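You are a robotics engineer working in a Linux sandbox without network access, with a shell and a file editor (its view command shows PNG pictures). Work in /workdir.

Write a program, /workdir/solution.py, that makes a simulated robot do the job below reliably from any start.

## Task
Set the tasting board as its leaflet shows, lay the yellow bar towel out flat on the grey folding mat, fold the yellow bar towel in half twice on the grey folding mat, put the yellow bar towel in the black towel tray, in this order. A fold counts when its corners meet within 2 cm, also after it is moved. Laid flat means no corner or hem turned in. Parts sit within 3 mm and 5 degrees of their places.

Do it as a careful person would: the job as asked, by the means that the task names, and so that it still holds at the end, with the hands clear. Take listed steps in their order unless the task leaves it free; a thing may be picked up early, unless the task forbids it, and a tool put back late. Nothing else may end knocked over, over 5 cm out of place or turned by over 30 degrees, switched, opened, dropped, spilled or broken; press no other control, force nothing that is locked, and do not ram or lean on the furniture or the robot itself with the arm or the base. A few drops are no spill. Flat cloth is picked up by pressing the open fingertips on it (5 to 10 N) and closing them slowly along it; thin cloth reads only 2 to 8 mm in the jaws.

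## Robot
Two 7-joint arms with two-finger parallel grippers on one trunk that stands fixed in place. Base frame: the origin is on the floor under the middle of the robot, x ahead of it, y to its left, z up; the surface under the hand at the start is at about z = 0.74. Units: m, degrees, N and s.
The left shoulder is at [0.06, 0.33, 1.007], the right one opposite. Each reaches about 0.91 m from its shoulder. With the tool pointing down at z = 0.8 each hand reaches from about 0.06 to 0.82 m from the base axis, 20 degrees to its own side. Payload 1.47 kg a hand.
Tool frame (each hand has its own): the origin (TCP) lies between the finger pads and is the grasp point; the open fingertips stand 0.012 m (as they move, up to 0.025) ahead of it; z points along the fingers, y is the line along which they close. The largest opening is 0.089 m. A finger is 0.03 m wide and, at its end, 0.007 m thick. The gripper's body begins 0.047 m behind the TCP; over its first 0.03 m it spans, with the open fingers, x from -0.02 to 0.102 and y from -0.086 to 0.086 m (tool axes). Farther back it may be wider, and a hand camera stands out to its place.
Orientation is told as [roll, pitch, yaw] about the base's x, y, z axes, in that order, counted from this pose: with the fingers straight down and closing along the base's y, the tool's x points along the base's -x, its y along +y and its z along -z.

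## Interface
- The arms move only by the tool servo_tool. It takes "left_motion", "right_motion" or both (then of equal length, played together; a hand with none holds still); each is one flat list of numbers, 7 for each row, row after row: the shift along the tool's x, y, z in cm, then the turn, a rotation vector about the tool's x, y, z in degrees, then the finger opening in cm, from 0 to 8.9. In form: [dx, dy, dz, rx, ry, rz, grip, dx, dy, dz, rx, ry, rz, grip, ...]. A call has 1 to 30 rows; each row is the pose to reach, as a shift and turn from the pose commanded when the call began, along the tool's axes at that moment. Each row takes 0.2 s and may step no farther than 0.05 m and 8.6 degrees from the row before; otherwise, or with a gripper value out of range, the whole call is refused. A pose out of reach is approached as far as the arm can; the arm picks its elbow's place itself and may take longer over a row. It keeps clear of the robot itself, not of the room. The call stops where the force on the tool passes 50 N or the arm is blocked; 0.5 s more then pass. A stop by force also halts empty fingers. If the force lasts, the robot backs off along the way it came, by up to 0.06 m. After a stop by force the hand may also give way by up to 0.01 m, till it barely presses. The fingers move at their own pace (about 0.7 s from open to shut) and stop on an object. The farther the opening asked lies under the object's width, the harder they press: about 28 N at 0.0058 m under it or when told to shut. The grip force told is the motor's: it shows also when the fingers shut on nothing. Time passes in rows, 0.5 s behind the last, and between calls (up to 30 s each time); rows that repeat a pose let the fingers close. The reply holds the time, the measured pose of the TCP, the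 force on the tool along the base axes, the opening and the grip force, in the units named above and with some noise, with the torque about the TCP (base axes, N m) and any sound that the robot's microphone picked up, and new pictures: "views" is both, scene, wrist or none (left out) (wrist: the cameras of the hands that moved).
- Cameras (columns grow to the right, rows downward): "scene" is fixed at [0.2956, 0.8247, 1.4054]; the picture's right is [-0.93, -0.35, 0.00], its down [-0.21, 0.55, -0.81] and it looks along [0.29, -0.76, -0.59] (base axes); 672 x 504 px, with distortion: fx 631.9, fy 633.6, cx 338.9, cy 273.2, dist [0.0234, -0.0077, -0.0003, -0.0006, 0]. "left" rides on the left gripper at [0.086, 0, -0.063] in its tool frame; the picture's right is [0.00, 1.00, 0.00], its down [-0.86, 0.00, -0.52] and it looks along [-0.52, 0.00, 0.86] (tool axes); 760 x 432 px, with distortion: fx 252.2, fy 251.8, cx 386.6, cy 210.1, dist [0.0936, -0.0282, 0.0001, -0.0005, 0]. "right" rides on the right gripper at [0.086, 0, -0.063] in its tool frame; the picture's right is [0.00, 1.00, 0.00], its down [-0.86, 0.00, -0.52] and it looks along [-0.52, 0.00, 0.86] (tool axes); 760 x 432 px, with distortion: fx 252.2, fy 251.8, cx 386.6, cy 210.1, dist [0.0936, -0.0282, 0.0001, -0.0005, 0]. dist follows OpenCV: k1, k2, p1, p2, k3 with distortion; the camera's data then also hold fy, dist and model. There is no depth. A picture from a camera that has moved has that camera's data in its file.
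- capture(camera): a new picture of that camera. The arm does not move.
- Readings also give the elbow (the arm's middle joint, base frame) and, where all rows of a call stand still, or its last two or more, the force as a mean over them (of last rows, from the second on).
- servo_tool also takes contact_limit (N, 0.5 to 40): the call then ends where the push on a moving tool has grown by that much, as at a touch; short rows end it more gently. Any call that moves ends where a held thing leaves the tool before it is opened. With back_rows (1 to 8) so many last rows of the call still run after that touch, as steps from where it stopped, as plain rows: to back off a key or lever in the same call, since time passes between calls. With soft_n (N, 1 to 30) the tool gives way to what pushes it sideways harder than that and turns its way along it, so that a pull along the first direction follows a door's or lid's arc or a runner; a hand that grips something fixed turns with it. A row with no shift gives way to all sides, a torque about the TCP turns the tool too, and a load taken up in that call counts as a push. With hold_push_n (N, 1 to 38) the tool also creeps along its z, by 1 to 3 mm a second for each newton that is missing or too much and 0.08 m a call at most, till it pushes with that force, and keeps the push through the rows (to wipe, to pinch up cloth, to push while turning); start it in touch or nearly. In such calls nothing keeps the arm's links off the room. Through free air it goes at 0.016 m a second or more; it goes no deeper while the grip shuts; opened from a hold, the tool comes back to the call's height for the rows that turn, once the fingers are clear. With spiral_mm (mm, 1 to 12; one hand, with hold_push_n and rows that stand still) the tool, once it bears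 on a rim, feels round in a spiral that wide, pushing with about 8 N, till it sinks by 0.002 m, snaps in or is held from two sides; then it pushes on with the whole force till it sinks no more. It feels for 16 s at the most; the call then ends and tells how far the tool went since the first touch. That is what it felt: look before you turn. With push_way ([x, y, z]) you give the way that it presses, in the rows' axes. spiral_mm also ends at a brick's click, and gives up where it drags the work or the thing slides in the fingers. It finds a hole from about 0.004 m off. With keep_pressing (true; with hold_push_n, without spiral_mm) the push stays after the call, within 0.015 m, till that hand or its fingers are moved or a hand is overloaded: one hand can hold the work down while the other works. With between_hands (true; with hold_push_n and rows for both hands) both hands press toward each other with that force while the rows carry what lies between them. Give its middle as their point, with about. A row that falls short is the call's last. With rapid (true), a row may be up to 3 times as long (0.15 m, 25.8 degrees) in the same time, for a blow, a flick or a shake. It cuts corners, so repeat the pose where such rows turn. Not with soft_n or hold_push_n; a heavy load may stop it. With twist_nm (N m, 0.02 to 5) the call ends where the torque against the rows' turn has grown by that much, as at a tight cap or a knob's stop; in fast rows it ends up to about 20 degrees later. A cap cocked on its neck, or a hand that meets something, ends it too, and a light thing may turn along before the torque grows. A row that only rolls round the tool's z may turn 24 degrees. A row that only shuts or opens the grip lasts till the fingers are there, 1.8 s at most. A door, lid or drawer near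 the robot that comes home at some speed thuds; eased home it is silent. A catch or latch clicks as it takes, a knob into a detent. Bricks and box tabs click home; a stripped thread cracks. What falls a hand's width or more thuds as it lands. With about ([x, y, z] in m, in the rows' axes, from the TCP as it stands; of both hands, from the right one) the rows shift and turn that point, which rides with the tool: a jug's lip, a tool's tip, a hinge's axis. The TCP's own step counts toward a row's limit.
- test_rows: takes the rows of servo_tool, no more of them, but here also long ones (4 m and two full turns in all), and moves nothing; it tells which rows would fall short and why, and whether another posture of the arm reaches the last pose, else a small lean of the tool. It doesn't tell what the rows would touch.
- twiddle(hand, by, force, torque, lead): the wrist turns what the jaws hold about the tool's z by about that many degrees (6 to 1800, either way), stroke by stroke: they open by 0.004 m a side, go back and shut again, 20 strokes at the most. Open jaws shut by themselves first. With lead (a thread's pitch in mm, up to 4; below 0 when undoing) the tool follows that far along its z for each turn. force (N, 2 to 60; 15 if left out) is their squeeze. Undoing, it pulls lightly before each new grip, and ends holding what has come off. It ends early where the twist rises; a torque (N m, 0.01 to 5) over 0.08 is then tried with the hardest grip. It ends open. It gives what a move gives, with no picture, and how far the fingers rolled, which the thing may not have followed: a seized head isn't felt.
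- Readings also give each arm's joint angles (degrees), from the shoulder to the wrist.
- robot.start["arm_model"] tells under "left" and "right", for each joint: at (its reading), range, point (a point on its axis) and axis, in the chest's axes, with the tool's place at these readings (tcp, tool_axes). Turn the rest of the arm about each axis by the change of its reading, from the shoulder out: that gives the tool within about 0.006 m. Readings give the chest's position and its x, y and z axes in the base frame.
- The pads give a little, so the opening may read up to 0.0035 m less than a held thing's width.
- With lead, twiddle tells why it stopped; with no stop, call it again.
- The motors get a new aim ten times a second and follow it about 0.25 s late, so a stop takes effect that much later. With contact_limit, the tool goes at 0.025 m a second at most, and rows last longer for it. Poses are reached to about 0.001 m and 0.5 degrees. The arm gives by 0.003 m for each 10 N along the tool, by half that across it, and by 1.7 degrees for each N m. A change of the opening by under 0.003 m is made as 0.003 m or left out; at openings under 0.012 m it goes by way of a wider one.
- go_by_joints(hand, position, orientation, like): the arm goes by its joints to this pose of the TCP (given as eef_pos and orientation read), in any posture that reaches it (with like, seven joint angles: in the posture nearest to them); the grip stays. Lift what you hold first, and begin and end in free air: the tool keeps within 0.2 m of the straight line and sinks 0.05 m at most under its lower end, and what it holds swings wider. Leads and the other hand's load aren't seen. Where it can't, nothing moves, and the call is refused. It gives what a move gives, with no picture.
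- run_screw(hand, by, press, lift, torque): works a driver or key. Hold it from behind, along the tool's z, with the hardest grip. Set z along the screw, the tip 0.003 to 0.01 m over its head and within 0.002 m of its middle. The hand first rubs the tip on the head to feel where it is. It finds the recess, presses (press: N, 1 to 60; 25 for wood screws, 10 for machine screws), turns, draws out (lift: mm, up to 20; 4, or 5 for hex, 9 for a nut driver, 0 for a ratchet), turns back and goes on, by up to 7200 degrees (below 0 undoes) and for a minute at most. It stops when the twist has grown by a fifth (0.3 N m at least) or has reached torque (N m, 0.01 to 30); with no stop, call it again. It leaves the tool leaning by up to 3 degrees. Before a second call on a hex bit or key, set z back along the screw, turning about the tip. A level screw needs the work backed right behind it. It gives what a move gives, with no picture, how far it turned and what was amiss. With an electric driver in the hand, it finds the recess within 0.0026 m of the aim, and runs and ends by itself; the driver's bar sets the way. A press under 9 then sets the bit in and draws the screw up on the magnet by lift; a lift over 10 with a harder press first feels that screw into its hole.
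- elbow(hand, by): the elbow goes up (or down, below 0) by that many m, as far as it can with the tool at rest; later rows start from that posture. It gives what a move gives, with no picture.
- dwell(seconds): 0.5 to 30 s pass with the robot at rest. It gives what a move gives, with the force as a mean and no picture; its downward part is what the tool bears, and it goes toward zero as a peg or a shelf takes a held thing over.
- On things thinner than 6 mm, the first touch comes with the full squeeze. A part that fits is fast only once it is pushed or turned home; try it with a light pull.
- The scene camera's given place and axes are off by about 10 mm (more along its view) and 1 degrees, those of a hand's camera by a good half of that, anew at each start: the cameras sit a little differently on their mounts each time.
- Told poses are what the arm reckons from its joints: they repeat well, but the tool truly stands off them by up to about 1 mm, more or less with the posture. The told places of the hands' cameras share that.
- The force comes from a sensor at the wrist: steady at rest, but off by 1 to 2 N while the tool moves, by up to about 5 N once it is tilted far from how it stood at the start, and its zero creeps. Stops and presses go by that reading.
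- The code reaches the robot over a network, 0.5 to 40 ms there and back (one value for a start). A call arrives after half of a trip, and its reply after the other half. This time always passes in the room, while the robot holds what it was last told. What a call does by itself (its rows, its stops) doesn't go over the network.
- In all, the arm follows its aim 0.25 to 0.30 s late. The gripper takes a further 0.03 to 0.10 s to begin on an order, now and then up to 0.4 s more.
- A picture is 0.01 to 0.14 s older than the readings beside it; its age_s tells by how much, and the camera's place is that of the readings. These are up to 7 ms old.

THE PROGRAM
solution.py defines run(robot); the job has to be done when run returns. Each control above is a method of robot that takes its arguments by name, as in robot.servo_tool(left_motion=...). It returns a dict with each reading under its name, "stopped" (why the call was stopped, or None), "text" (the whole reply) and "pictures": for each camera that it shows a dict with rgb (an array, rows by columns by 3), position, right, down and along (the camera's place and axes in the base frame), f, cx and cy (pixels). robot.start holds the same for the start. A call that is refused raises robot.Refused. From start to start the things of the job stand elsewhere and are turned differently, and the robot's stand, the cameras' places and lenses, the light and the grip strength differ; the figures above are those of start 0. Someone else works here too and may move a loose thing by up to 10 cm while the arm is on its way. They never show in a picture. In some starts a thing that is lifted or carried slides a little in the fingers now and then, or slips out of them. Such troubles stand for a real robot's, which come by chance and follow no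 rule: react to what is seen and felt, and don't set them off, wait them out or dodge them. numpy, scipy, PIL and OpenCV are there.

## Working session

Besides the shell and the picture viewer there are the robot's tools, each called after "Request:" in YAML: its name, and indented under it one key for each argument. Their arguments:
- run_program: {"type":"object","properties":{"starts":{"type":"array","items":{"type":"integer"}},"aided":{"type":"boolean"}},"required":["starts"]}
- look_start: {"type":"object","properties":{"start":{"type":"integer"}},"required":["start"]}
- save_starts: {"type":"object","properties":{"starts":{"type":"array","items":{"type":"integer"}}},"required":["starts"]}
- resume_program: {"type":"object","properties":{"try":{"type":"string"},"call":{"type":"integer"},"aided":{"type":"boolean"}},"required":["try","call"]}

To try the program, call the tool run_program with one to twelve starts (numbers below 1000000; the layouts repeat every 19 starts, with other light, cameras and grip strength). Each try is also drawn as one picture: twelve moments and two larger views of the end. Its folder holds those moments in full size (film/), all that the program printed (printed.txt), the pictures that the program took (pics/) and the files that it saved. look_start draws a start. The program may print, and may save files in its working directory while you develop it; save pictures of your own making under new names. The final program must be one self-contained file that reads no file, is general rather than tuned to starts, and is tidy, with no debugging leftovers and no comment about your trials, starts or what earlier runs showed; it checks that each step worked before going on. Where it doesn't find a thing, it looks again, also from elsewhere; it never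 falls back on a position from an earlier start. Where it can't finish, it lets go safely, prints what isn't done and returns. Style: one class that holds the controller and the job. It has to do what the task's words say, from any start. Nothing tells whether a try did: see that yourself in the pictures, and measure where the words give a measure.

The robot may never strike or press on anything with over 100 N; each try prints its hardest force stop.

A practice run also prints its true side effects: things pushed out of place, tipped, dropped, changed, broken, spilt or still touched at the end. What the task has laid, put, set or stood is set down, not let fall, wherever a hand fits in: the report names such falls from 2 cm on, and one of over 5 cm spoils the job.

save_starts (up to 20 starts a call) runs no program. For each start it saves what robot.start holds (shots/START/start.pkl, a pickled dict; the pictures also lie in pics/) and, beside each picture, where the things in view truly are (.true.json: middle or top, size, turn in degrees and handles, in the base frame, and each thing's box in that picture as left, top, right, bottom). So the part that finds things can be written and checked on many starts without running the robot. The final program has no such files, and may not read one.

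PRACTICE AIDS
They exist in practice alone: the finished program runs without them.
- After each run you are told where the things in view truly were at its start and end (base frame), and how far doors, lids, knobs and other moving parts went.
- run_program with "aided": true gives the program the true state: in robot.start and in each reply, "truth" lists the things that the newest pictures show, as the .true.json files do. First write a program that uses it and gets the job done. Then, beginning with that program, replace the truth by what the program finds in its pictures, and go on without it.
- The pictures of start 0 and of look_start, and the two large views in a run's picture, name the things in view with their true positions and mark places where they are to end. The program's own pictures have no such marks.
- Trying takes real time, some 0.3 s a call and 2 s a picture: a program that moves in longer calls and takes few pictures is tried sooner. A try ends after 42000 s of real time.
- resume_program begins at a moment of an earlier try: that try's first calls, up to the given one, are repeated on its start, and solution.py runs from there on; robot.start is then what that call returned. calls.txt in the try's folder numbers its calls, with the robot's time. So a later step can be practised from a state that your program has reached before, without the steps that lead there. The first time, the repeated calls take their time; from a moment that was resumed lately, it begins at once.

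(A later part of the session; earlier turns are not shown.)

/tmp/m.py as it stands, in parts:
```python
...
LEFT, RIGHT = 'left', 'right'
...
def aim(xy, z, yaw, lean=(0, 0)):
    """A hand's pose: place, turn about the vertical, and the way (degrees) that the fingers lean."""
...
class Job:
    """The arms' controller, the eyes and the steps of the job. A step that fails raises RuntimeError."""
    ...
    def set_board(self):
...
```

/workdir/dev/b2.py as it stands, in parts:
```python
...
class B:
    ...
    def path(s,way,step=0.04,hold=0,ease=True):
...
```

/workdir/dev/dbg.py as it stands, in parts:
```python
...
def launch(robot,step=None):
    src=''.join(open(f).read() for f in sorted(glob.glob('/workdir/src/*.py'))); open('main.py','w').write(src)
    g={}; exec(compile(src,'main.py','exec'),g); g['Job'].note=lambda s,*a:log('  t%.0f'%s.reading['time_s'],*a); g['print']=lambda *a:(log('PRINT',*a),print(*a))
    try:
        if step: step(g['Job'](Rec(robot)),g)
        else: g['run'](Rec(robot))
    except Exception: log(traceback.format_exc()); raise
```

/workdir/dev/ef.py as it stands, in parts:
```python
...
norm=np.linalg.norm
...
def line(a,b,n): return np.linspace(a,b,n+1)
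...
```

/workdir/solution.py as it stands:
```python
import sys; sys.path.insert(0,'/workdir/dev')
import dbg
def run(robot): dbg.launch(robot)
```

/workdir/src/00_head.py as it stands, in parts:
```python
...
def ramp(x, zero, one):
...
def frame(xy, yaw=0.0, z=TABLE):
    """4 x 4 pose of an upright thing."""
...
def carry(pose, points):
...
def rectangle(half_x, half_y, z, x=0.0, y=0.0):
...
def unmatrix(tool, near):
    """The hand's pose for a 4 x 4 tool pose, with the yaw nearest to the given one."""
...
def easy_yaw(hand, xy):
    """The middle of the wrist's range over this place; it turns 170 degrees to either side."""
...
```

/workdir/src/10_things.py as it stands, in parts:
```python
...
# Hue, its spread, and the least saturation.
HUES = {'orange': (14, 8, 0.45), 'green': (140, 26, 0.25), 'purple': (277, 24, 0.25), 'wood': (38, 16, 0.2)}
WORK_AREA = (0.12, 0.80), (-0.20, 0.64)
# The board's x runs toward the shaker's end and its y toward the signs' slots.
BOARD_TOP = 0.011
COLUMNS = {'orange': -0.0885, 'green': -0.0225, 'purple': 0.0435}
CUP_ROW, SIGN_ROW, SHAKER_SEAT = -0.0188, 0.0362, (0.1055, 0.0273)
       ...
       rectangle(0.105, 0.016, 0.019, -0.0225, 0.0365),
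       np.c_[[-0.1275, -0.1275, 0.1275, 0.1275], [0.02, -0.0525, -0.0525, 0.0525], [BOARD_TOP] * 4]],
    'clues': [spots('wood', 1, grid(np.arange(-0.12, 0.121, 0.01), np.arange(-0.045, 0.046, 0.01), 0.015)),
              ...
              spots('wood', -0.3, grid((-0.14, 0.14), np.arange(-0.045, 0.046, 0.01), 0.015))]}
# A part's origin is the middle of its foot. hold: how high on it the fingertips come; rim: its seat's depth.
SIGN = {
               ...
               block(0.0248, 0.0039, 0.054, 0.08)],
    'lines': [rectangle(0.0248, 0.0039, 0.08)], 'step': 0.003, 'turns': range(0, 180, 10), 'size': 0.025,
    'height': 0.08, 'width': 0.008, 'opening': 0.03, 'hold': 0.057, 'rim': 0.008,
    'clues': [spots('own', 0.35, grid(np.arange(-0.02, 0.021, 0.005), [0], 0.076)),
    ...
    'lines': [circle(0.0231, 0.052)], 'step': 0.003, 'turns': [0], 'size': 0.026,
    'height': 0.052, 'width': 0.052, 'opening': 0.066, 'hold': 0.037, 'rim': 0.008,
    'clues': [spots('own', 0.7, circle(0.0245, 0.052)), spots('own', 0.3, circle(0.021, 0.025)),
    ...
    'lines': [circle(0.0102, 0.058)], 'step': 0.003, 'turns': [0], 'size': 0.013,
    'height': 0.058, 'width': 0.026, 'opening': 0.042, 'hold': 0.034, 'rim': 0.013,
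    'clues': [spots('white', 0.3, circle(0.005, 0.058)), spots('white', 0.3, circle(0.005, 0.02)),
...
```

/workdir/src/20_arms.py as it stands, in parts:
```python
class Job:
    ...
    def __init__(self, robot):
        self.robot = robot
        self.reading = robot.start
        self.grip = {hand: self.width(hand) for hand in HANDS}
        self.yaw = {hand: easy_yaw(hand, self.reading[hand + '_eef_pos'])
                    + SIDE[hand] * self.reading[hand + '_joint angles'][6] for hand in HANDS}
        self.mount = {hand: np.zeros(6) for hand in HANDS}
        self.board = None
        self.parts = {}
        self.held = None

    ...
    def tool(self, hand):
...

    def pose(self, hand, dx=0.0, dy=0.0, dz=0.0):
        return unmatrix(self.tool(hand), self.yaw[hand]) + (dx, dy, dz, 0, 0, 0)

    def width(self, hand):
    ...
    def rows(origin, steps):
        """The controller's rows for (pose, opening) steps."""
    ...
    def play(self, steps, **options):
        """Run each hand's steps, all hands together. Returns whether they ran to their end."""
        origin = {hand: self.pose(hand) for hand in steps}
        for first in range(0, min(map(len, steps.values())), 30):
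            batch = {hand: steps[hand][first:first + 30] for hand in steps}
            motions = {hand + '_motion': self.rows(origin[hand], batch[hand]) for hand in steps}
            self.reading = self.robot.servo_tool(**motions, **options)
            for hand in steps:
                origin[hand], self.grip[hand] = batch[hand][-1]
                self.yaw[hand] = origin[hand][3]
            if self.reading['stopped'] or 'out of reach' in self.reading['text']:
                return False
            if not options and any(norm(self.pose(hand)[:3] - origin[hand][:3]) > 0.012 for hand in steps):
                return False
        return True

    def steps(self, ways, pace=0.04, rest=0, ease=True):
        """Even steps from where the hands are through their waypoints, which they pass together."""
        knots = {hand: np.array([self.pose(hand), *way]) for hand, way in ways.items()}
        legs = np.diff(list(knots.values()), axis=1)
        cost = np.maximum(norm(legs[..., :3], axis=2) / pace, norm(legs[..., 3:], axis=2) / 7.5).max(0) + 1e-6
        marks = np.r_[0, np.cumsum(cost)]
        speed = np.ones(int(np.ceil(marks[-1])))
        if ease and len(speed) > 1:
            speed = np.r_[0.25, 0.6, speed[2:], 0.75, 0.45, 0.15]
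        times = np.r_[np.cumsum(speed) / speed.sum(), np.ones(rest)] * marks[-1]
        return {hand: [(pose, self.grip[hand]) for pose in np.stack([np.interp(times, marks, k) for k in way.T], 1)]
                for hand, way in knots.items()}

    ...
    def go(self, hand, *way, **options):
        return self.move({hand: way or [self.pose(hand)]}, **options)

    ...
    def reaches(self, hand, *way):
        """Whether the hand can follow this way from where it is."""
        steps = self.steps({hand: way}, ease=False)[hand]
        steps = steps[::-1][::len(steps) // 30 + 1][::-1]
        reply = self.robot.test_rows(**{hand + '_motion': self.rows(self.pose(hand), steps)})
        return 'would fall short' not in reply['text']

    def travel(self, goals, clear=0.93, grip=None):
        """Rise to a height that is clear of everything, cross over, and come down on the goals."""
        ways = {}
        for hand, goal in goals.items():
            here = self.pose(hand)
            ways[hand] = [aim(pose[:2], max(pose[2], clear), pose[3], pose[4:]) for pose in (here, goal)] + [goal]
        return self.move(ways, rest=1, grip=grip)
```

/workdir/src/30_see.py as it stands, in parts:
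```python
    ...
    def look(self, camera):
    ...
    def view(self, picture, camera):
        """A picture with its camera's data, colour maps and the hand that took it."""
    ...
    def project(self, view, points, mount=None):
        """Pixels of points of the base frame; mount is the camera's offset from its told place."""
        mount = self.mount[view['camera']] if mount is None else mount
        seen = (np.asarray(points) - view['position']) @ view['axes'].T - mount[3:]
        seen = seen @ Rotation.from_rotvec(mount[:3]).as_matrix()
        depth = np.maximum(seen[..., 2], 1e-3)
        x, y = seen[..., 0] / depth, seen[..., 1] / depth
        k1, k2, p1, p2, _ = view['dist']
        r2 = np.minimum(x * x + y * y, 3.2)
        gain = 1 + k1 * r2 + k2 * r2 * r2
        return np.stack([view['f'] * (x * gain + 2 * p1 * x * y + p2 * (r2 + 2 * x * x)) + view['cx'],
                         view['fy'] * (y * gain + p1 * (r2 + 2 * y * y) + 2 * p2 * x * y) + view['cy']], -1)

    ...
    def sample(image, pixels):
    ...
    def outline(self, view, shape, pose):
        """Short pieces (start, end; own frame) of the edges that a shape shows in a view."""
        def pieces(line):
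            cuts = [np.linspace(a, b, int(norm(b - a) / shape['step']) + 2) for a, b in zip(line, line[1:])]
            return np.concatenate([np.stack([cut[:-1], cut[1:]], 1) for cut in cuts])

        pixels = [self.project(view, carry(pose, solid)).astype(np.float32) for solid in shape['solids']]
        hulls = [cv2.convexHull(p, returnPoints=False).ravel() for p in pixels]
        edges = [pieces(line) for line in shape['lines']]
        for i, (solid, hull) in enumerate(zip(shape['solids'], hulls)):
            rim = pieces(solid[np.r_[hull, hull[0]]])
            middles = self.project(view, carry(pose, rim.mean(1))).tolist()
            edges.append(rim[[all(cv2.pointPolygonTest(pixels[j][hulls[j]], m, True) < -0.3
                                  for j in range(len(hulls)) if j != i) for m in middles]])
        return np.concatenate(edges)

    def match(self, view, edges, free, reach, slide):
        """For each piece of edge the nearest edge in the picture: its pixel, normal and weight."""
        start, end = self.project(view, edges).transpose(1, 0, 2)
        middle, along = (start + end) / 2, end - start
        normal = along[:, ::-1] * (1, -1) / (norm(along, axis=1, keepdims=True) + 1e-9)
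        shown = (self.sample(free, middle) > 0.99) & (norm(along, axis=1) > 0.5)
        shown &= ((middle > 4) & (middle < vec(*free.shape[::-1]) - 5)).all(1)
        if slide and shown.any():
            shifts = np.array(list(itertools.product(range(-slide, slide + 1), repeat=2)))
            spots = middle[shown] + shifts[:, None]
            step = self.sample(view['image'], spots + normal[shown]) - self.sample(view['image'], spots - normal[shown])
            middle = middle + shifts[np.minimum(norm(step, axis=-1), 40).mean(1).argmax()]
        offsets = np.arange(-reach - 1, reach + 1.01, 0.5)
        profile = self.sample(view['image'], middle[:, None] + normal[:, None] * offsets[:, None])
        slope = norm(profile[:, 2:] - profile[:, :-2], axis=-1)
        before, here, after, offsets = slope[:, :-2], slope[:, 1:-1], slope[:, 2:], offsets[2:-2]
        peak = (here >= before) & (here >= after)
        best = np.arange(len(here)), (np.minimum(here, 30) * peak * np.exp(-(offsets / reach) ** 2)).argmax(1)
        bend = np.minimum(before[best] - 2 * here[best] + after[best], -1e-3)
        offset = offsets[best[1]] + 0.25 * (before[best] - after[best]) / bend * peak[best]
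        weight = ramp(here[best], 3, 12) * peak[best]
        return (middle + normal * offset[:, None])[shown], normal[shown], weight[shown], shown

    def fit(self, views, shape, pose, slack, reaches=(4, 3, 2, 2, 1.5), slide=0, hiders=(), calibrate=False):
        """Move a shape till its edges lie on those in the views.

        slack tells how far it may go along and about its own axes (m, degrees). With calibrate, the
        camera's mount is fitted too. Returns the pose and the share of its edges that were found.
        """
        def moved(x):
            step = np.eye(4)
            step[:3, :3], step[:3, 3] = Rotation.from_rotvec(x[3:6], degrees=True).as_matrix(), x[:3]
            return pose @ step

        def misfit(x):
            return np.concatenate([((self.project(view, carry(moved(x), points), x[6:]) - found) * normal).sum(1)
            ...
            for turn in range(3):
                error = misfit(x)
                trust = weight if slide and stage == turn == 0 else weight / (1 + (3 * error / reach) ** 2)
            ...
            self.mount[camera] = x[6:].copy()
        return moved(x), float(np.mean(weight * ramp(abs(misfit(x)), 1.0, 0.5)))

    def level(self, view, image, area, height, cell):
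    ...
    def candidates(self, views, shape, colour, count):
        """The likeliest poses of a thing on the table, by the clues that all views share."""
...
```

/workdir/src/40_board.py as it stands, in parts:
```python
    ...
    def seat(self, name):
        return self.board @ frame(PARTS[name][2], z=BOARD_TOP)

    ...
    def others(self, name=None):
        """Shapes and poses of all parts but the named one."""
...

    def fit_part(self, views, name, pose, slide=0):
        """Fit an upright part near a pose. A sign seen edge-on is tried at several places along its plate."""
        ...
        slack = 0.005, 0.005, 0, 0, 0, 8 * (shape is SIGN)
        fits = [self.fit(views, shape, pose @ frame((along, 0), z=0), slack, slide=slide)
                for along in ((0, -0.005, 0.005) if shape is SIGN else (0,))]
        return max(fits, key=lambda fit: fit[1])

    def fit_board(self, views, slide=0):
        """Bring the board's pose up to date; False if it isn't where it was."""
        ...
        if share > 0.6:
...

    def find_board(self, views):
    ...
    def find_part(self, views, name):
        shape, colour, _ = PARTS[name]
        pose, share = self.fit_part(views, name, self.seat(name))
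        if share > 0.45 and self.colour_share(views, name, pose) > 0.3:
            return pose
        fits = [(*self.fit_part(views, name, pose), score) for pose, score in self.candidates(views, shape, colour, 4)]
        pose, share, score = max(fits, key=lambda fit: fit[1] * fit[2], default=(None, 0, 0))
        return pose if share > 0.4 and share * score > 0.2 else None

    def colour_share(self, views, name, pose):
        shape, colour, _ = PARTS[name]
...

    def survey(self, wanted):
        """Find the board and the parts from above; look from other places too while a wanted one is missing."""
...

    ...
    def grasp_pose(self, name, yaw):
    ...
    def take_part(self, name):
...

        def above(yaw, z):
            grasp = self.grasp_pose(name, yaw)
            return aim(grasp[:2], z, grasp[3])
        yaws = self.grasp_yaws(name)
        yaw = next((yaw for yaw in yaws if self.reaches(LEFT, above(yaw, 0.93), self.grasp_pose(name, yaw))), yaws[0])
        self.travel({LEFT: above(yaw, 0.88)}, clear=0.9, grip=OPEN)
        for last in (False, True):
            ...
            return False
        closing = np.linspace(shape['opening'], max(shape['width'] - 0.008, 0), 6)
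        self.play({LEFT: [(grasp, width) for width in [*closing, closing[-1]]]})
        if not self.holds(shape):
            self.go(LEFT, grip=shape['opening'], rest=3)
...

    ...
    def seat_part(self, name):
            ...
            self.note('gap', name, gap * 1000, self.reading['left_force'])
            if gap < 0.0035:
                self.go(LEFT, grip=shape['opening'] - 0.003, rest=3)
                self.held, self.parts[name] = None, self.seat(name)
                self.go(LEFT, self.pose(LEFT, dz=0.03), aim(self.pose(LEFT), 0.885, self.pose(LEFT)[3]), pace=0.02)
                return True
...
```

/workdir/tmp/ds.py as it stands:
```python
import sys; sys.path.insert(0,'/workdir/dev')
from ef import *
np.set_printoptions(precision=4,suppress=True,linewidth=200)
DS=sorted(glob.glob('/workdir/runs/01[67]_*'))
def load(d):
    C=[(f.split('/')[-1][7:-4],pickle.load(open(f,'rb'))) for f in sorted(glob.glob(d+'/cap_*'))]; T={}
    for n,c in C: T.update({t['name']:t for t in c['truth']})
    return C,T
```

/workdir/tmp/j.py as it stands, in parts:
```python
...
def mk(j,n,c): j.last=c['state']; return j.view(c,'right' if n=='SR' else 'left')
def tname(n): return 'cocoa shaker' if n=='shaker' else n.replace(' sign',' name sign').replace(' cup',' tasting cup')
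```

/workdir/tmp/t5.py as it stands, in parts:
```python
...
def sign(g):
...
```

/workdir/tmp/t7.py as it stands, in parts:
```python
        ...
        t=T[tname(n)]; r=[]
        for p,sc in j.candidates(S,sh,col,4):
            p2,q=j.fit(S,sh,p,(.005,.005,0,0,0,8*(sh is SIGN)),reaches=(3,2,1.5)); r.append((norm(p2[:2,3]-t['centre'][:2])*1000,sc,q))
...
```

```bash
cd /workdir; cat > tmp/ed.py <<'EOF'
import glob
def rep(a,b):
    hits=[f for f in glob.glob('/workdir/src/*.py') if a in open(f).read()]
    assert len(hits)==1 and open(hits[0]).read().count(a)==1,(hits,a)
    s=open(hits[0]).read(); open(hits[0],'w').write(s.replace(a,b))
def between(a,b,new):
    "replace from a up to (not including) b"
    hits=[f for f in glob.glob('/workdir/src/*.py') if a in open(f).read()]; assert len(hits)==1,(hits,a)
    s=open(hits[0]).read(); i=s.index(a); k=s.index(b,i+1) if b else len(s); open(hits[0],'w').write(s[:i]+new+s[k:])
EOF
cd tmp; python - <<'EOF'
from ed import *
rep("""        origin = {hand: self.pose(hand) for hand in steps}
        for first in range(0, min(map(len, steps.values())), 30):
            batch = {hand: steps[hand][first:first + 30] for hand in steps}
            motions = {hand + '_motion': self.rows(origin[hand], batch[hand]) for hand in steps}
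            self.reading = self.robot.servo_tool(**motions, **options)
            for hand in steps:
                origin[hand], self.grip[hand] = batch[hand][-1]
                self.yaw[hand] = origin[hand][3]
            if self.reading['stopped'] or 'out of reach' in self.reading['text']:
                return False
            if not options and any(norm(self.pose(hand)[:3] - origin[hand][:3]) > 0.012 for hand in steps):
                return False
        return True
""","""        for first in range(0, min(map(len, steps.values())), 30):
            batch = {hand: steps[hand][first:first + 30] for hand in steps}
            motions = {hand + '_motion': self.rows(self.told[hand], batch[hand]) for hand in steps}
            self.reading = self.robot.servo_tool(**motions, **options)
            ended = self.reading['stopped'] or 'out of reach' in self.reading['text']
            for hand in steps:
                goal, self.grip[hand] = batch[hand][-1]
                self.told[hand][3] = goal[3] if not ended else self.wrist_yaw(hand)
                error = self.pose(hand) - goal
                self.told[hand] = goal + error * (1 if ended or options or norm(error[:3]) > 0.003 else 0.3)
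            if ended:
                return False
        return True
""")
rep("""        self.yaw = {hand: easy_yaw(hand, self.reading[hand + '_eef_pos'])
                    + SIDE[hand] * self.reading[hand + '_joint angles'][6] for hand in HANDS}
""","""        self.told = {hand: unmatrix(self.tool(hand), self.wrist_yaw(hand)) for hand in HANDS}
""")
rep("""    def pose(self, hand, dx=0.0, dy=0.0, dz=0.0):
        return unmatrix(self.tool(hand), self.yaw[hand]) + (dx, dy, dz, 0, 0, 0)
""","""    def wrist_yaw(self, hand):
        \"\"\"Roughly the hand's yaw, counted through whole turns as the last joint stands.\"\"\"
        return easy_yaw(hand, self.reading[hand + '_eef_pos']) + SIDE[hand] * self.reading[hand + '_joint angles'][6]

    def pose(self, hand):
        return unmatrix(self.tool(hand), self.told[hand][3])

    def shifted(self, hand, xy=(0, 0), up=0.0):
        return self.told[hand] + (*xy, up, 0, 0, 0)
""")
rep("np.array([self.pose(hand), *way])","np.array([self.told[hand], *way])")
rep("way or [self.pose(hand)]","way or [self.told[hand]]")
rep("self.rows(self.pose(hand), steps)","self.rows(self.told[hand], steps)")
rep("            here = self.pose(hand)\n","            here = self.told[hand]\n")
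rep("self.go(LEFT, self.pose(LEFT, dz=0.03), aim(self.pose(LEFT), 0.885, self.pose(LEFT)[3]), pace=0.02)","self.go(LEFT, self.shifted(LEFT, up=0.03), aim(self.told[LEFT], 0.885, self.told[LEFT][3]), pace=0.02)")
# seats
rep("BOARD_TOP = 0.011\n","")
rep("[BOARD_TOP] * 4","[0.011] * 4")
rep("hold: how high on it the fingertips come; rim: its seat's depth.","hold: how high on it the fingertips come.\n# floor: the height of its seat over the table; rim: the seat's depth.")
rep("'hold': 0.057, 'rim': 0.008","'hold': 0.057, 'floor': 0.009, 'rim': 0.01")
rep("'hold': 0.037, 'rim': 0.008","'hold': 0.037, 'floor': 0.012, 'rim': 0.007")
rep("'hold': 0.034, 'rim': 0.013","'hold': 0.034, 'floor': 0.012, 'rim': 0.012")
rep("z=BOARD_TOP)","z=PARTS[name][0]['floor'])")
rep("'lines': [rectangle(0.0248, 0.0039, 0.08)], 'step': 0.003, 'turns'","'lines': [rectangle(0.0248, 0.0039, 0.08), rectangle(0.0178, 0.0079, 0.016)],\n    'step': 0.0025, 'turns'")
between("        pixels = [self.project(view, carry(pose, solid))","    def match(",'''        def outside(edges, covers):
            middles = self.project(view, carry(pose, edges.mean(1))).tolist()
            return edges[[all(cv2.pointPolygonTest(pixels[j][hulls[j]], middle, True) < -0.3 for j in covers)
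                          for middle in middles]]

        solids = shape['solids']
        pixels = [self.project(view, carry(pose, solid)).astype(np.float32) for solid in solids]
        hulls = [cv2.convexHull(corners, returnPoints=False).ravel() for corners in pixels]
        every = range(len(solids))
        return np.concatenate(
            [outside(pieces(line), [j for j in every if solids[j][0, 2] >= line[0, 2]]) for line in shape['lines']]
            + [outside(pieces(solids[i][np.r_[hulls[i], hulls[i][0]]]), [j for j in every if j != i]) for i in every])

''')
rep("""        return moved(x), float(np.mean(weight * ramp(abs(misfit(x)), 1.0, 0.5)))
""","""        normals = np.concatenate([m[3] for m in matches])
        found = normals.T * (weight * ramp(abs(misfit(x)), 1.2, 0.6)) @ normals
        return moved(x), float(np.linalg.eigvals(np.linalg.solve(normals.T @ normals + np.eye(2), found)).real.min())
""")
rep("Returns the pose and the share of its edges that were found.","Returns the pose and the share of its edges that were found,\n        counted in the direction that has fewest.")
rep("""        closing = np.linspace(shape['opening'], max(shape['width'] - 0.008, 0), 6)
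        self.play({LEFT: [(grasp, width) for width in [*closing, closing[-1]]]})
""","""        closing = [max(shape['width'] + 0.004, 0.013), *[max(shape['width'] - 0.008, 0)] * 3]
        self.play({LEFT: [(grasp, width) for width in closing]})
""")
between("        self.travel({LEFT: above(yaw, 0.88)}","        grasp = self.grasp_pose(name, yaw)\n        self.go(LEFT, above(yaw, self.pose",'''        aside = 50 * np.sign(easy_yaw(LEFT, self.parts[name][:2, 3]) - yaw) * (shape is SIGN)
        self.travel({LEFT: above(yaw, 0.88) + (0, 0, 0, aside, 0, 0)}, clear=0.9, grip=OPEN)
        views = []
        for last in (False, True):
            views.append(self.look(LEFT))
            pose, share = self.fit_part(views, name, self.parts[name], slide=0 if last else 5)
            self.note('take', name, share, (pose - self.parts[name])[:2, 3] * 1000)
            if share < 0.45 or self.colour_share(views[-1:], name, pose) < 0.3:
                return False
            self.parts[name] = pose
            if not last:
                self.go(LEFT, above(yaw, 0.875), grip=shape['opening'], rest=2)
                self.go(LEFT, above(yaw, pose[2, 3] + shape['height'] + 0.036), rest=1)
''')
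rep("if gap < 0.0035:","if gap < 0.002:")
rep("""slack, slide=slide)
                for along""","""slack, slide=slide, hiders=hiders)
                for along""")
rep("def fit_part(self, views, name, pose, slide=0):","def fit_part(self, views, name, pose, slide=0, hiders=()):")
EOF
cat > rp.py <<'EOF'
"offline helpers on recorded tries"
import sys,glob,pickle,numpy as np,cv2
np.set_printoptions(precision=3,suppress=True,linewidth=200)
exec(''.join(open(f).read() for f in sorted(glob.glob('/workdir/src/*.py'))))
Job.note=lambda s,*a:None
class Fake: pass
def recs(d): return sorted(glob.glob('/workdir/runs/%s/rec/*'%d))
def job(d):
    f=Fake(); f.start=pickle.load(open(recs(d)[0],'rb'))[2]; j=Job(f); j.F=recs(d); return j
def getview(j,i):
    n,kw,o=pickle.load(open(j.F[i],'rb')); k=i
    while 'capture' in j.F[k] or 'test' in j.F[k]: k-=1
    j.reading=pickle.load(open(j.F[k],'rb'))[2]; v=j.view(o['pictures'][kw['camera']],kw['camera']); v['truth']=o.get('truth'); return v
def calib(j):
    V=[getview(j,i) for i in range(len(j.F)) if 'capture' in j.F[i] and i<17]; it=iter(V[4:]); j.travel=lambda *a,**k:None; j.look=lambda c:next(it); j.find_board(V[:4]); return V
EOF
cat > t9.py <<'EOF'
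from rp import *
for d,ix in(('018_start217',(157,159,161,163)),('018_start213',None)):
    j=job(d); calib(j)
    if ix is None: ix=[i for i,f in enumerate(j.F) if 'capture' in f][-4:]
    V=[getview(j,i) for i in ix]; b0=j.board; print(j.find_board(V),(j.board-b0)[:2,3]*1000)
    j.parts={n:j.seat(n) for n in PARTS}
    for n in PARTS:
        p,q=j.fit_part(V,n,j.seat(n)); p2,q2=j.fit_part(V,n,j.seat(n),hiders=j.others(n)); print(n,round(q,2),(p-j.seat(n))[:2,3]*1000,round(q2,2),(p2-j.seat(n))[:2,3]*1000,j.colour_share(V,n,p).round(2))
EOF
python t9.py; sed -i 's/for p,sc in j.candidates(S,sh,col,4):/for p,sc in j.candidates(S,sh,col,3):/' t7.py; python t7.py | cut -c1-140
```

```text
True [ 0.083 -0.201]
orange sign 0.65 [-0.368 -0.638] 0.79 [-0.338 -0.605] 0.22
green sign 0.65 [-0.378  0.732] 0.71 [-0.356  0.657] 0.8
purple sign 0.73 [-0.04 -0.76] 0.72 [-0.016 -0.651] 0.93
orange cup 0.57 [ 0.293 -0.564] 0.58 [ 0.222 -0.6  ] 0.42
green cup 0.64 [0.44  0.885] 0.7 [0.404 0.94 ] 0.33
purple cup 0.63 [0.45  0.689] 0.64 [0.515 0.679] 0.42
shaker 0.71 [ 0.22 -0.77] 0.68 [ 0.272 -0.591] 1.0
True [-0.418  0.504]
orange sign 0.78 [-0.547  0.017] 0.81 [-0.529 -0.005] 0.43
green sign 0.76 [-0.021 -0.119] 0.81 [-0.001 -0.146] 0.5
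purple sign 0.78 [-0.804 -0.06 ] 0.84 [-0.749 -0.111] 0.46
orange cup 0.69 [ 0.211 -1.042] 0.75 [ 0.223 -1.062] 0.73
green cup 0.65 [0.267 0.658] 0.61 [0.337 0.798] 0.42
purple cup 0.68 [0.304 0.292] 0.69 [0.347 0.38 ] 0.51
shaker 0.77 [-0.129 -0.385] 0.78 [-0.108 -0.38 ] 0.57
190 B q0.92/0.26 sc0.96 e0.7 y-0 | 59,92/29,23 | 66,89/31,26 | MISS /74,33 | 70,70/37,25 | 71,65/29,07 | 74,64/35,20 | 100,81/71,21 4s
191 B q0.95/0.33 sc0.96 e1.5 y-1 | 66,92/32,21 | 62,92/22,23 | 75,93/34,23 | 79,76/33,03 | 49,72/30,12 | 79,78/35,20 | 104,87/68,07 4s
192 B q0.93/0.31 sc0.98 e0.9 y-0 | 66,92/35,16 | 58,51/26,16 | 74,87/29,14 | 81,77/38,13 | 60,67/29,05 | 76,74/37,24 | 106,85/65,08 4s
193 B q0.96/0.22 sc0.99 e0.2 y0 | 65,88/36,22 | 66,93/41,26 | 74,88/31,21 | 79,73/32,11 | 62,64/33,17 | 75,58/39,25 | 99,68/64,20 4s
194 B q0.74/0.25 sc1.00 e1.0 y0 | 62,92/28,17 | 77,46/26,15 | 80,90/29,17 | 81,79/30,00 | 83,81/37,17 | 91,67/30,80 | 105,90/64,36 4s
195 B q0.95/0.32 sc0.99 e1.1 y-0 | 43,79/25,23 | 73,87/30,19 | 71,89/27,31 | 65,65/32,16 | 76,72/31,12 | 68,62/37,12 | 100,65/64,14 4s
196 B q0.86/0.23 sc0.96 e1.0 y-0 | 73,85/28,17 | 73,73/24,17 | 73,77/29,16 | 73,60/31,63 | 65,51/30,17 | 69,65/48,12 | 98,58/64,32 4s
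197 B q0.97/0.29 sc0.98 e0.8 y0 | 79,89/25,18 | 72,84/27,24 | 75,89/43,32 | 70,64/31,63 | 68,66/40,08 | 72,70/32,16 | 104,84/62,15 4s
198 B q0.89/0.18 sc0.92 e1.0 y0 | 68,92/25,12 | 72,81/25,12 | 82,81/26,09 | 60,60/30,01 | 62,60/29,02 | 63,55/34,20 | 100,72/59,02 4s
199 B q0.91/0.26 sc0.97 e0.9 y0 | 73,53/27,21 | 76,77/28,20 | 83,75/27,19 | 72,62/34,51 | 65,70/29,09 | 64,61/33,10 | 108,73/67,30 4s
200 B q0.96/0.30 sc1.00 e0.6 y0 | 78,90/34,22 | 72,89/31,19 | 72,90/41,25 | 83,72/39,14 | 81,79/31,13 | 77,77/29,08 | 105,85/66,38 4s
201 B q0.94/0.25 sc0.99 e0.5 y-0 | 79,89/29,18 | 80,75/24,18 | 73,93/29,19 | 81,69/34,13 | 69,62/43,22 | 80,66/29,10 | 100,78/71,36 4s
202 B q0.93/0.23 sc0.95 e0.6 y-0 | 70,60/42,22 | 69,60/39,20 | 75,81/33,20 | 96,63/52,17 | 63,59/34,20 | 83,57/36,14 | 103,74/64,21 4s
203 B q0.94/0.31 sc0.98 e0.8 y0 | 81,91/32,24 | 75,84/25,14 | 78,85/31,13 | 85,66/32,14 | 69,70/30,66 | 85,64/44,10 | 103,79/65,33 4s
204 B q0.96/0.33 sc0.97 e1.8 y0 | 77,89/27,27 | 75,85/26,26 | 78,86/28,20 | 76,74/31,53 | 75,68/36,25 | 87,72/30,20 | 90,76/69,33 4s
205 B q0.96/0.26 sc0.96 e1.0 y0 | 79,86/36,18 | 68,87/29,17 | 80,87/20,22 | 69,66/36,16 | 73,70/40,11 | 66,71/32,27 | 110,76/66,39 4s
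206 B q0.92/0.27 sc1.00 e0.3 y-0 | 79,91/41,20 | 55,76/38,21 | 70,83/23,18 | 79,69/47,11 | 42,60/37,14 | 43,66/37,22 | 90,78/67,06 4s
207 B q0.93/0.25 sc0.99 e0.4 y-0 | 60,84/32,19 | 69,88/29,16 | 73,86/24,18 | 70,71/35,22 | 73,72/34,14 | 67,69/29,06 | 107,84/66,08 4s
208 B q0.96/0.31 sc0.99 e1.8 y0 | 74,91/28,18 | 75,86/31,21 | 71,86/26,14 | 73,64/38,17 | 76,66/33,18 | 78,71/29,12 | 98,80/73,36 4s
```

```bash
cd /workdir/tmp; python - <<'EOF'
from ed import *
rep("'orange': (14, 8, 0.45)","'orange': (14, 8, 0.38)")
between("    def colour_share(","    def survey(",'''    def coloured(self, views, name, pose):
        """Whether what stands at a pose has the part's colour."""
        shape, colour, _ = PARTS[name]
        points = carry(pose, np.vstack([clue[2] for clue in shape['clues'][:2]]))

        def amount(kind):
            return sum(self.sample(view[kind] * view['free'], self.project(view, points)).sum() for view in views)
        rivals = max(amount(other) for other in COLUMNS if other != colour)
        return amount(colour) > max(rivals, 0.12 * amount('free'))

''')
rep("self.colour_share(views, name, pose) > 0.3","self.coloured(views, name, pose)")
rep("self.colour_share(views[-1:], name, pose) < 0.3","not self.coloured(views[-1:], name, pose)")
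rep("for along in ((0, -0.005, 0.005) if","for along in ((0, -0.004, 0.004, -0.008, 0.008) if")
EOF
cat > t7.py <<'EOF'
from rp import *
from ds import load,DS
def tname(n): return 'cocoa shaker' if n=='shaker' else n.replace(' sign',' name sign').replace(' cup',' tasting cup')
for d in DS:
    C,T=load(d); f=Fake(); f.start=C[0][1]['state']; j=Job(f); V=[]
    for n,c in C:
        if n in('SL','board'): j.reading=c['state']; V.append(j.view(c,LEFT))
    it=iter(V[4:]); j.travel=lambda *a,**k:None; j.look=lambda c:next(it); j.find_board(V[:4]); o=d[-3:]
    for n in PARTS:
        p=j.find_part(V[:4],n); o+=' | '+('MISS' if p is None else '%.1f %.2f'%(norm(p[:2,3]-T[tname(n)]['centre'][:2])*1000,j.fit_part(V[:4],n,p)[1]))
    print(o)
EOF
time python t7.py
```

```text
190 | 0.3 0.93 | 0.2 0.89 | 2.6 0.86 | 0.3 0.71 | 0.7 0.65 | 0.5 0.65 | 0.5 0.82
191 | 0.8 0.92 | 0.5 0.93 | 1.4 0.94 | 1.0 0.76 | 1.2 0.72 | 0.9 0.77 | 0.3 0.88
192 | 0.5 0.93 | 0.5 0.90 | 0.4 0.88 | 0.7 0.77 | 0.9 0.66 | 0.7 0.73 | 0.7 0.86
193 | 0.6 0.89 | 0.8 0.94 | 0.1 0.88 | 0.3 0.74 | 0.6 0.66 | 0.6 0.59 | 0.4 0.69
194 | 1.0 0.92 | 2.5 0.46 | 0.7 0.91 | 1.2 0.82 | 0.9 0.81 | 0.7 0.67 | 0.6 0.91
195 | 0.4 0.76 | 1.1 0.87 | 1.3 0.90 | 0.2 0.67 | 0.4 0.73 | 0.3 0.63 | 0.4 0.66
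196 | 1.4 0.87 | 0.2 0.72 | 1.1 0.77 | 0.6 0.60 | 1.6 0.51 | 1.8 0.65 | 1.0 0.57
197 | 0.6 0.89 | 1.4 0.84 | 0.9 0.89 | 1.1 0.64 | 1.1 0.67 | 0.8 0.70 | 0.5 0.84
198 | 1.1 0.93 | 0.7 0.81 | 1.2 0.82 | 0.9 0.62 | 1.4 0.60 | 1.4 0.55 | 0.8 0.73
199 | 0.8 0.90 | 1.5 0.77 | 1.0 0.76 | 0.7 0.63 | 0.6 0.70 | 0.4 0.62 | 0.6 0.74
200 | 0.4 0.91 | 0.2 0.90 | 0.5 0.90 | 0.2 0.73 | 0.6 0.79 | 0.8 0.77 | 0.4 0.86
201 | 0.4 0.89 | 0.9 0.76 | 0.8 0.93 | 0.5 0.70 | 0.8 0.62 | 0.5 0.66 | 0.6 0.78
202 | 0.6 0.92 | 0.3 0.82 | 0.3 0.83 | 0.7 0.64 | 0.5 0.62 | 0.8 0.58 | 0.3 0.75
203 | 0.9 0.92 | 0.3 0.84 | 0.8 0.85 | 0.2 0.66 | 1.3 0.71 | 0.7 0.64 | 0.7 0.80
204 | 1.4 0.89 | 0.7 0.85 | 1.0 0.87 | 1.0 0.75 | 0.7 0.68 | 1.1 0.73 | 1.5 0.77
205 | 1.1 0.86 | 1.0 0.87 | 0.7 0.87 | 0.6 0.65 | 1.3 0.72 | 0.2 0.71 | 1.1 0.77
206 | 0.4 0.92 | 0.4 0.81 | 1.0 0.88 | 0.9 0.70 | 0.8 0.61 | 0.1 0.66 | 0.4 0.78
207 | 0.6 0.90 | 0.1 0.88 | 0.1 0.85 | 1.4 0.71 | 0.3 0.72 | 1.1 0.70 | 0.7 0.85
208 | 1.9 0.91 | 1.9 0.87 | 1.2 0.86 | 2.4 0.64 | 1.1 0.67 | 1.9 0.71 | 1.5 0.79
real	3m25.381s
user	3m8.431s
sys	0m1.100s
```

```bash
cd /workdir/tmp; python - <<'EOF'
from ed import *
rep("seen = seen @ Rotation.from_rotvec(mount[:3]).as_matrix()","seen = seen @ cv2.Rodrigues(mount[:3])[0]")
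rep("Rotation.from_rotvec(x[3:6], degrees=True).as_matrix(), x[:3]","cv2.Rodrigues(np.radians(x[3:6]))[0], x[:3]")
between("        def pieces(line):","        solids = shape['solids']",'''        def pieces(line):
            counts = np.ceil(norm(np.diff(line, axis=0), axis=1) / shape['step'] + 1e-9).astype(int)
            marks = np.r_[0, np.cumsum(counts)]
            cuts = np.stack([np.interp(np.arange(marks[-1] + 1), marks, column) for column in line.T], 1)
            return np.stack([cuts[:-1], cuts[1:]], 1)

        def outside(edges, covers):
            for j in covers:
                corners = pixels[j][hulls[j]]
                sides = np.roll(corners, -1, 0) - corners
                offsets = self.project(view, carry(pose, edges.mean(1)))[:, None] - corners
                beyond = offsets[..., 0] * sides[:, 1] - offsets[..., 1] * sides[:, 0]
                edges = edges[(beyond > 0.3 * norm(sides, axis=1)).any(1)]
            return edges

''')
between("    def fit_part(","    def fit_board(",'''    def fit_part(self, views, name, pose, slide=0, hiders=()):
        """Fit an upright part near a pose. A sign is tried at several places along its plate, and turns."""
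        shape = PARTS[name][0]
        slack = 0.005, 0.005, 0, 0, 0, 8 * (shape is SIGN)
        best = self.fit(views, shape, pose, slack, slide=slide, hiders=hiders)
        for along, turn in ((0.004, 0), (-0.004, 0), (0, 9), (0, -9), (0.008, 0), (-0.008, 0)):
            if shape is SIGN and best[1] < 0.8:
                other = self.fit(views, shape, pose @ frame((along, 0), turn, 0), slack, slide=slide, hiders=hiders)
                best = max(best, other, key=lambda fit: fit[1])
        return best

''')
rep("""        fits = [(*self.fit_part(views, name, pose), score) for pose, score in self.candidates(views, shape, colour, 4)]
        pose, share, score = max(fits, key=lambda fit: fit[1] * fit[2], default=(None, 0, 0))
        return pose if share > 0.4 and share * score > 0.2 else None
""","""        for pose, score in self.candidates(views, shape, colour, 4):
            pose, share = self.fit_part(views, name, pose)
            if share > 0.42 and share * score > 0.22 and self.coloured(views, name, pose):
                return pose
        return None
""")
rep("""        pose, share = self.fit_part(views, name, self.seat(name))
        if share > 0.45 and self.coloured(views, name, pose):
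            return pose
""","""        if self.coloured(views, name, self.seat(name)):
            pose, share = self.fit_part(views, name, self.seat(name))
            if share > 0.48:
                return pose
""")
EOF
sed -i 's/for d in DS:/for d in DS[::2]:/' t7.py; time python t7.py
```

```text
190 | 0.3 0.93 | 0.2 0.89 | 0.6 0.86 | 0.3 0.71 | 0.7 0.65 | 0.5 0.65 | 0.5 0.82
192 | 0.5 0.93 | 0.5 0.91 | 0.4 0.88 | 0.7 0.77 | 0.9 0.66 | 0.7 0.73 | 0.7 0.86
194 | 1.0 0.92 | 0.8 0.84 | 0.7 0.91 | 1.2 0.82 | 0.9 0.81 | 0.7 0.67 | 0.6 0.91
196 | 1.4 0.86 | 0.2 0.72 | 1.1 0.77 | 0.6 0.60 | 1.6 0.51 | 1.8 0.65 | 1.0 0.57
198 | 1.1 0.93 | 0.7 0.81 | 1.2 0.82 | 0.9 0.62 | 1.4 0.60 | 1.4 0.55 | 0.8 0.73
200 | 0.4 0.91 | 0.2 0.90 | 0.5 0.90 | 0.2 0.73 | 0.6 0.79 | 0.8 0.77 | 0.4 0.86
202 | 0.6 0.91 | 0.3 0.82 | 0.3 0.82 | 0.7 0.64 | 0.5 0.62 | 0.8 0.58 | 0.3 0.75
204 | 1.4 0.89 | 0.7 0.85 | 1.0 0.86 | 1.0 0.75 | 0.7 0.68 | 1.1 0.73 | 1.5 0.77
206 | 0.4 0.92 | 0.4 0.81 | 1.0 0.88 | 0.9 0.70 | 0.8 0.61 | 0.1 0.66 | 0.4 0.78
208 | 1.9 0.91 | 1.9 0.87 | 1.2 0.86 | 2.4 0.64 | 1.1 0.67 | 1.9 0.71 | 1.5 0.79
real	0m39.899s
user	0m38.378s
sys	0m0.448s
```

```bash
cd /workdir; cat > src/90_run.py <<'EOF'
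    def run(self):
        try:
            self.travel({RIGHT: aim((0.3, -0.45), 1.05, -200)})
            self.set_board()
        except RuntimeError as error:
            print('Not done:', error)


def run(robot):
    Job(robot).run()
EOF
cat > tmp/mk.sh <<'EOF'
# stub that runs src/ with recording; the checksum tells versions apart
cd /workdir; cat src/*.py > /tmp/m.py; python -m pyflakes /tmp/m.py 2>/dev/null; python -c "exec(open('/tmp/m.py').read())" || exit 1
printf "import sys; sys.path.insert(0,'/workdir/dev')\nimport dbg  # %s\ndef run(robot): dbg.launch(robot)\n" "$(md5sum < /tmp/m.py | cut -c1-8)" > solution.py
EOF
sh tmp/mk.sh
```

```text
(no output)
```

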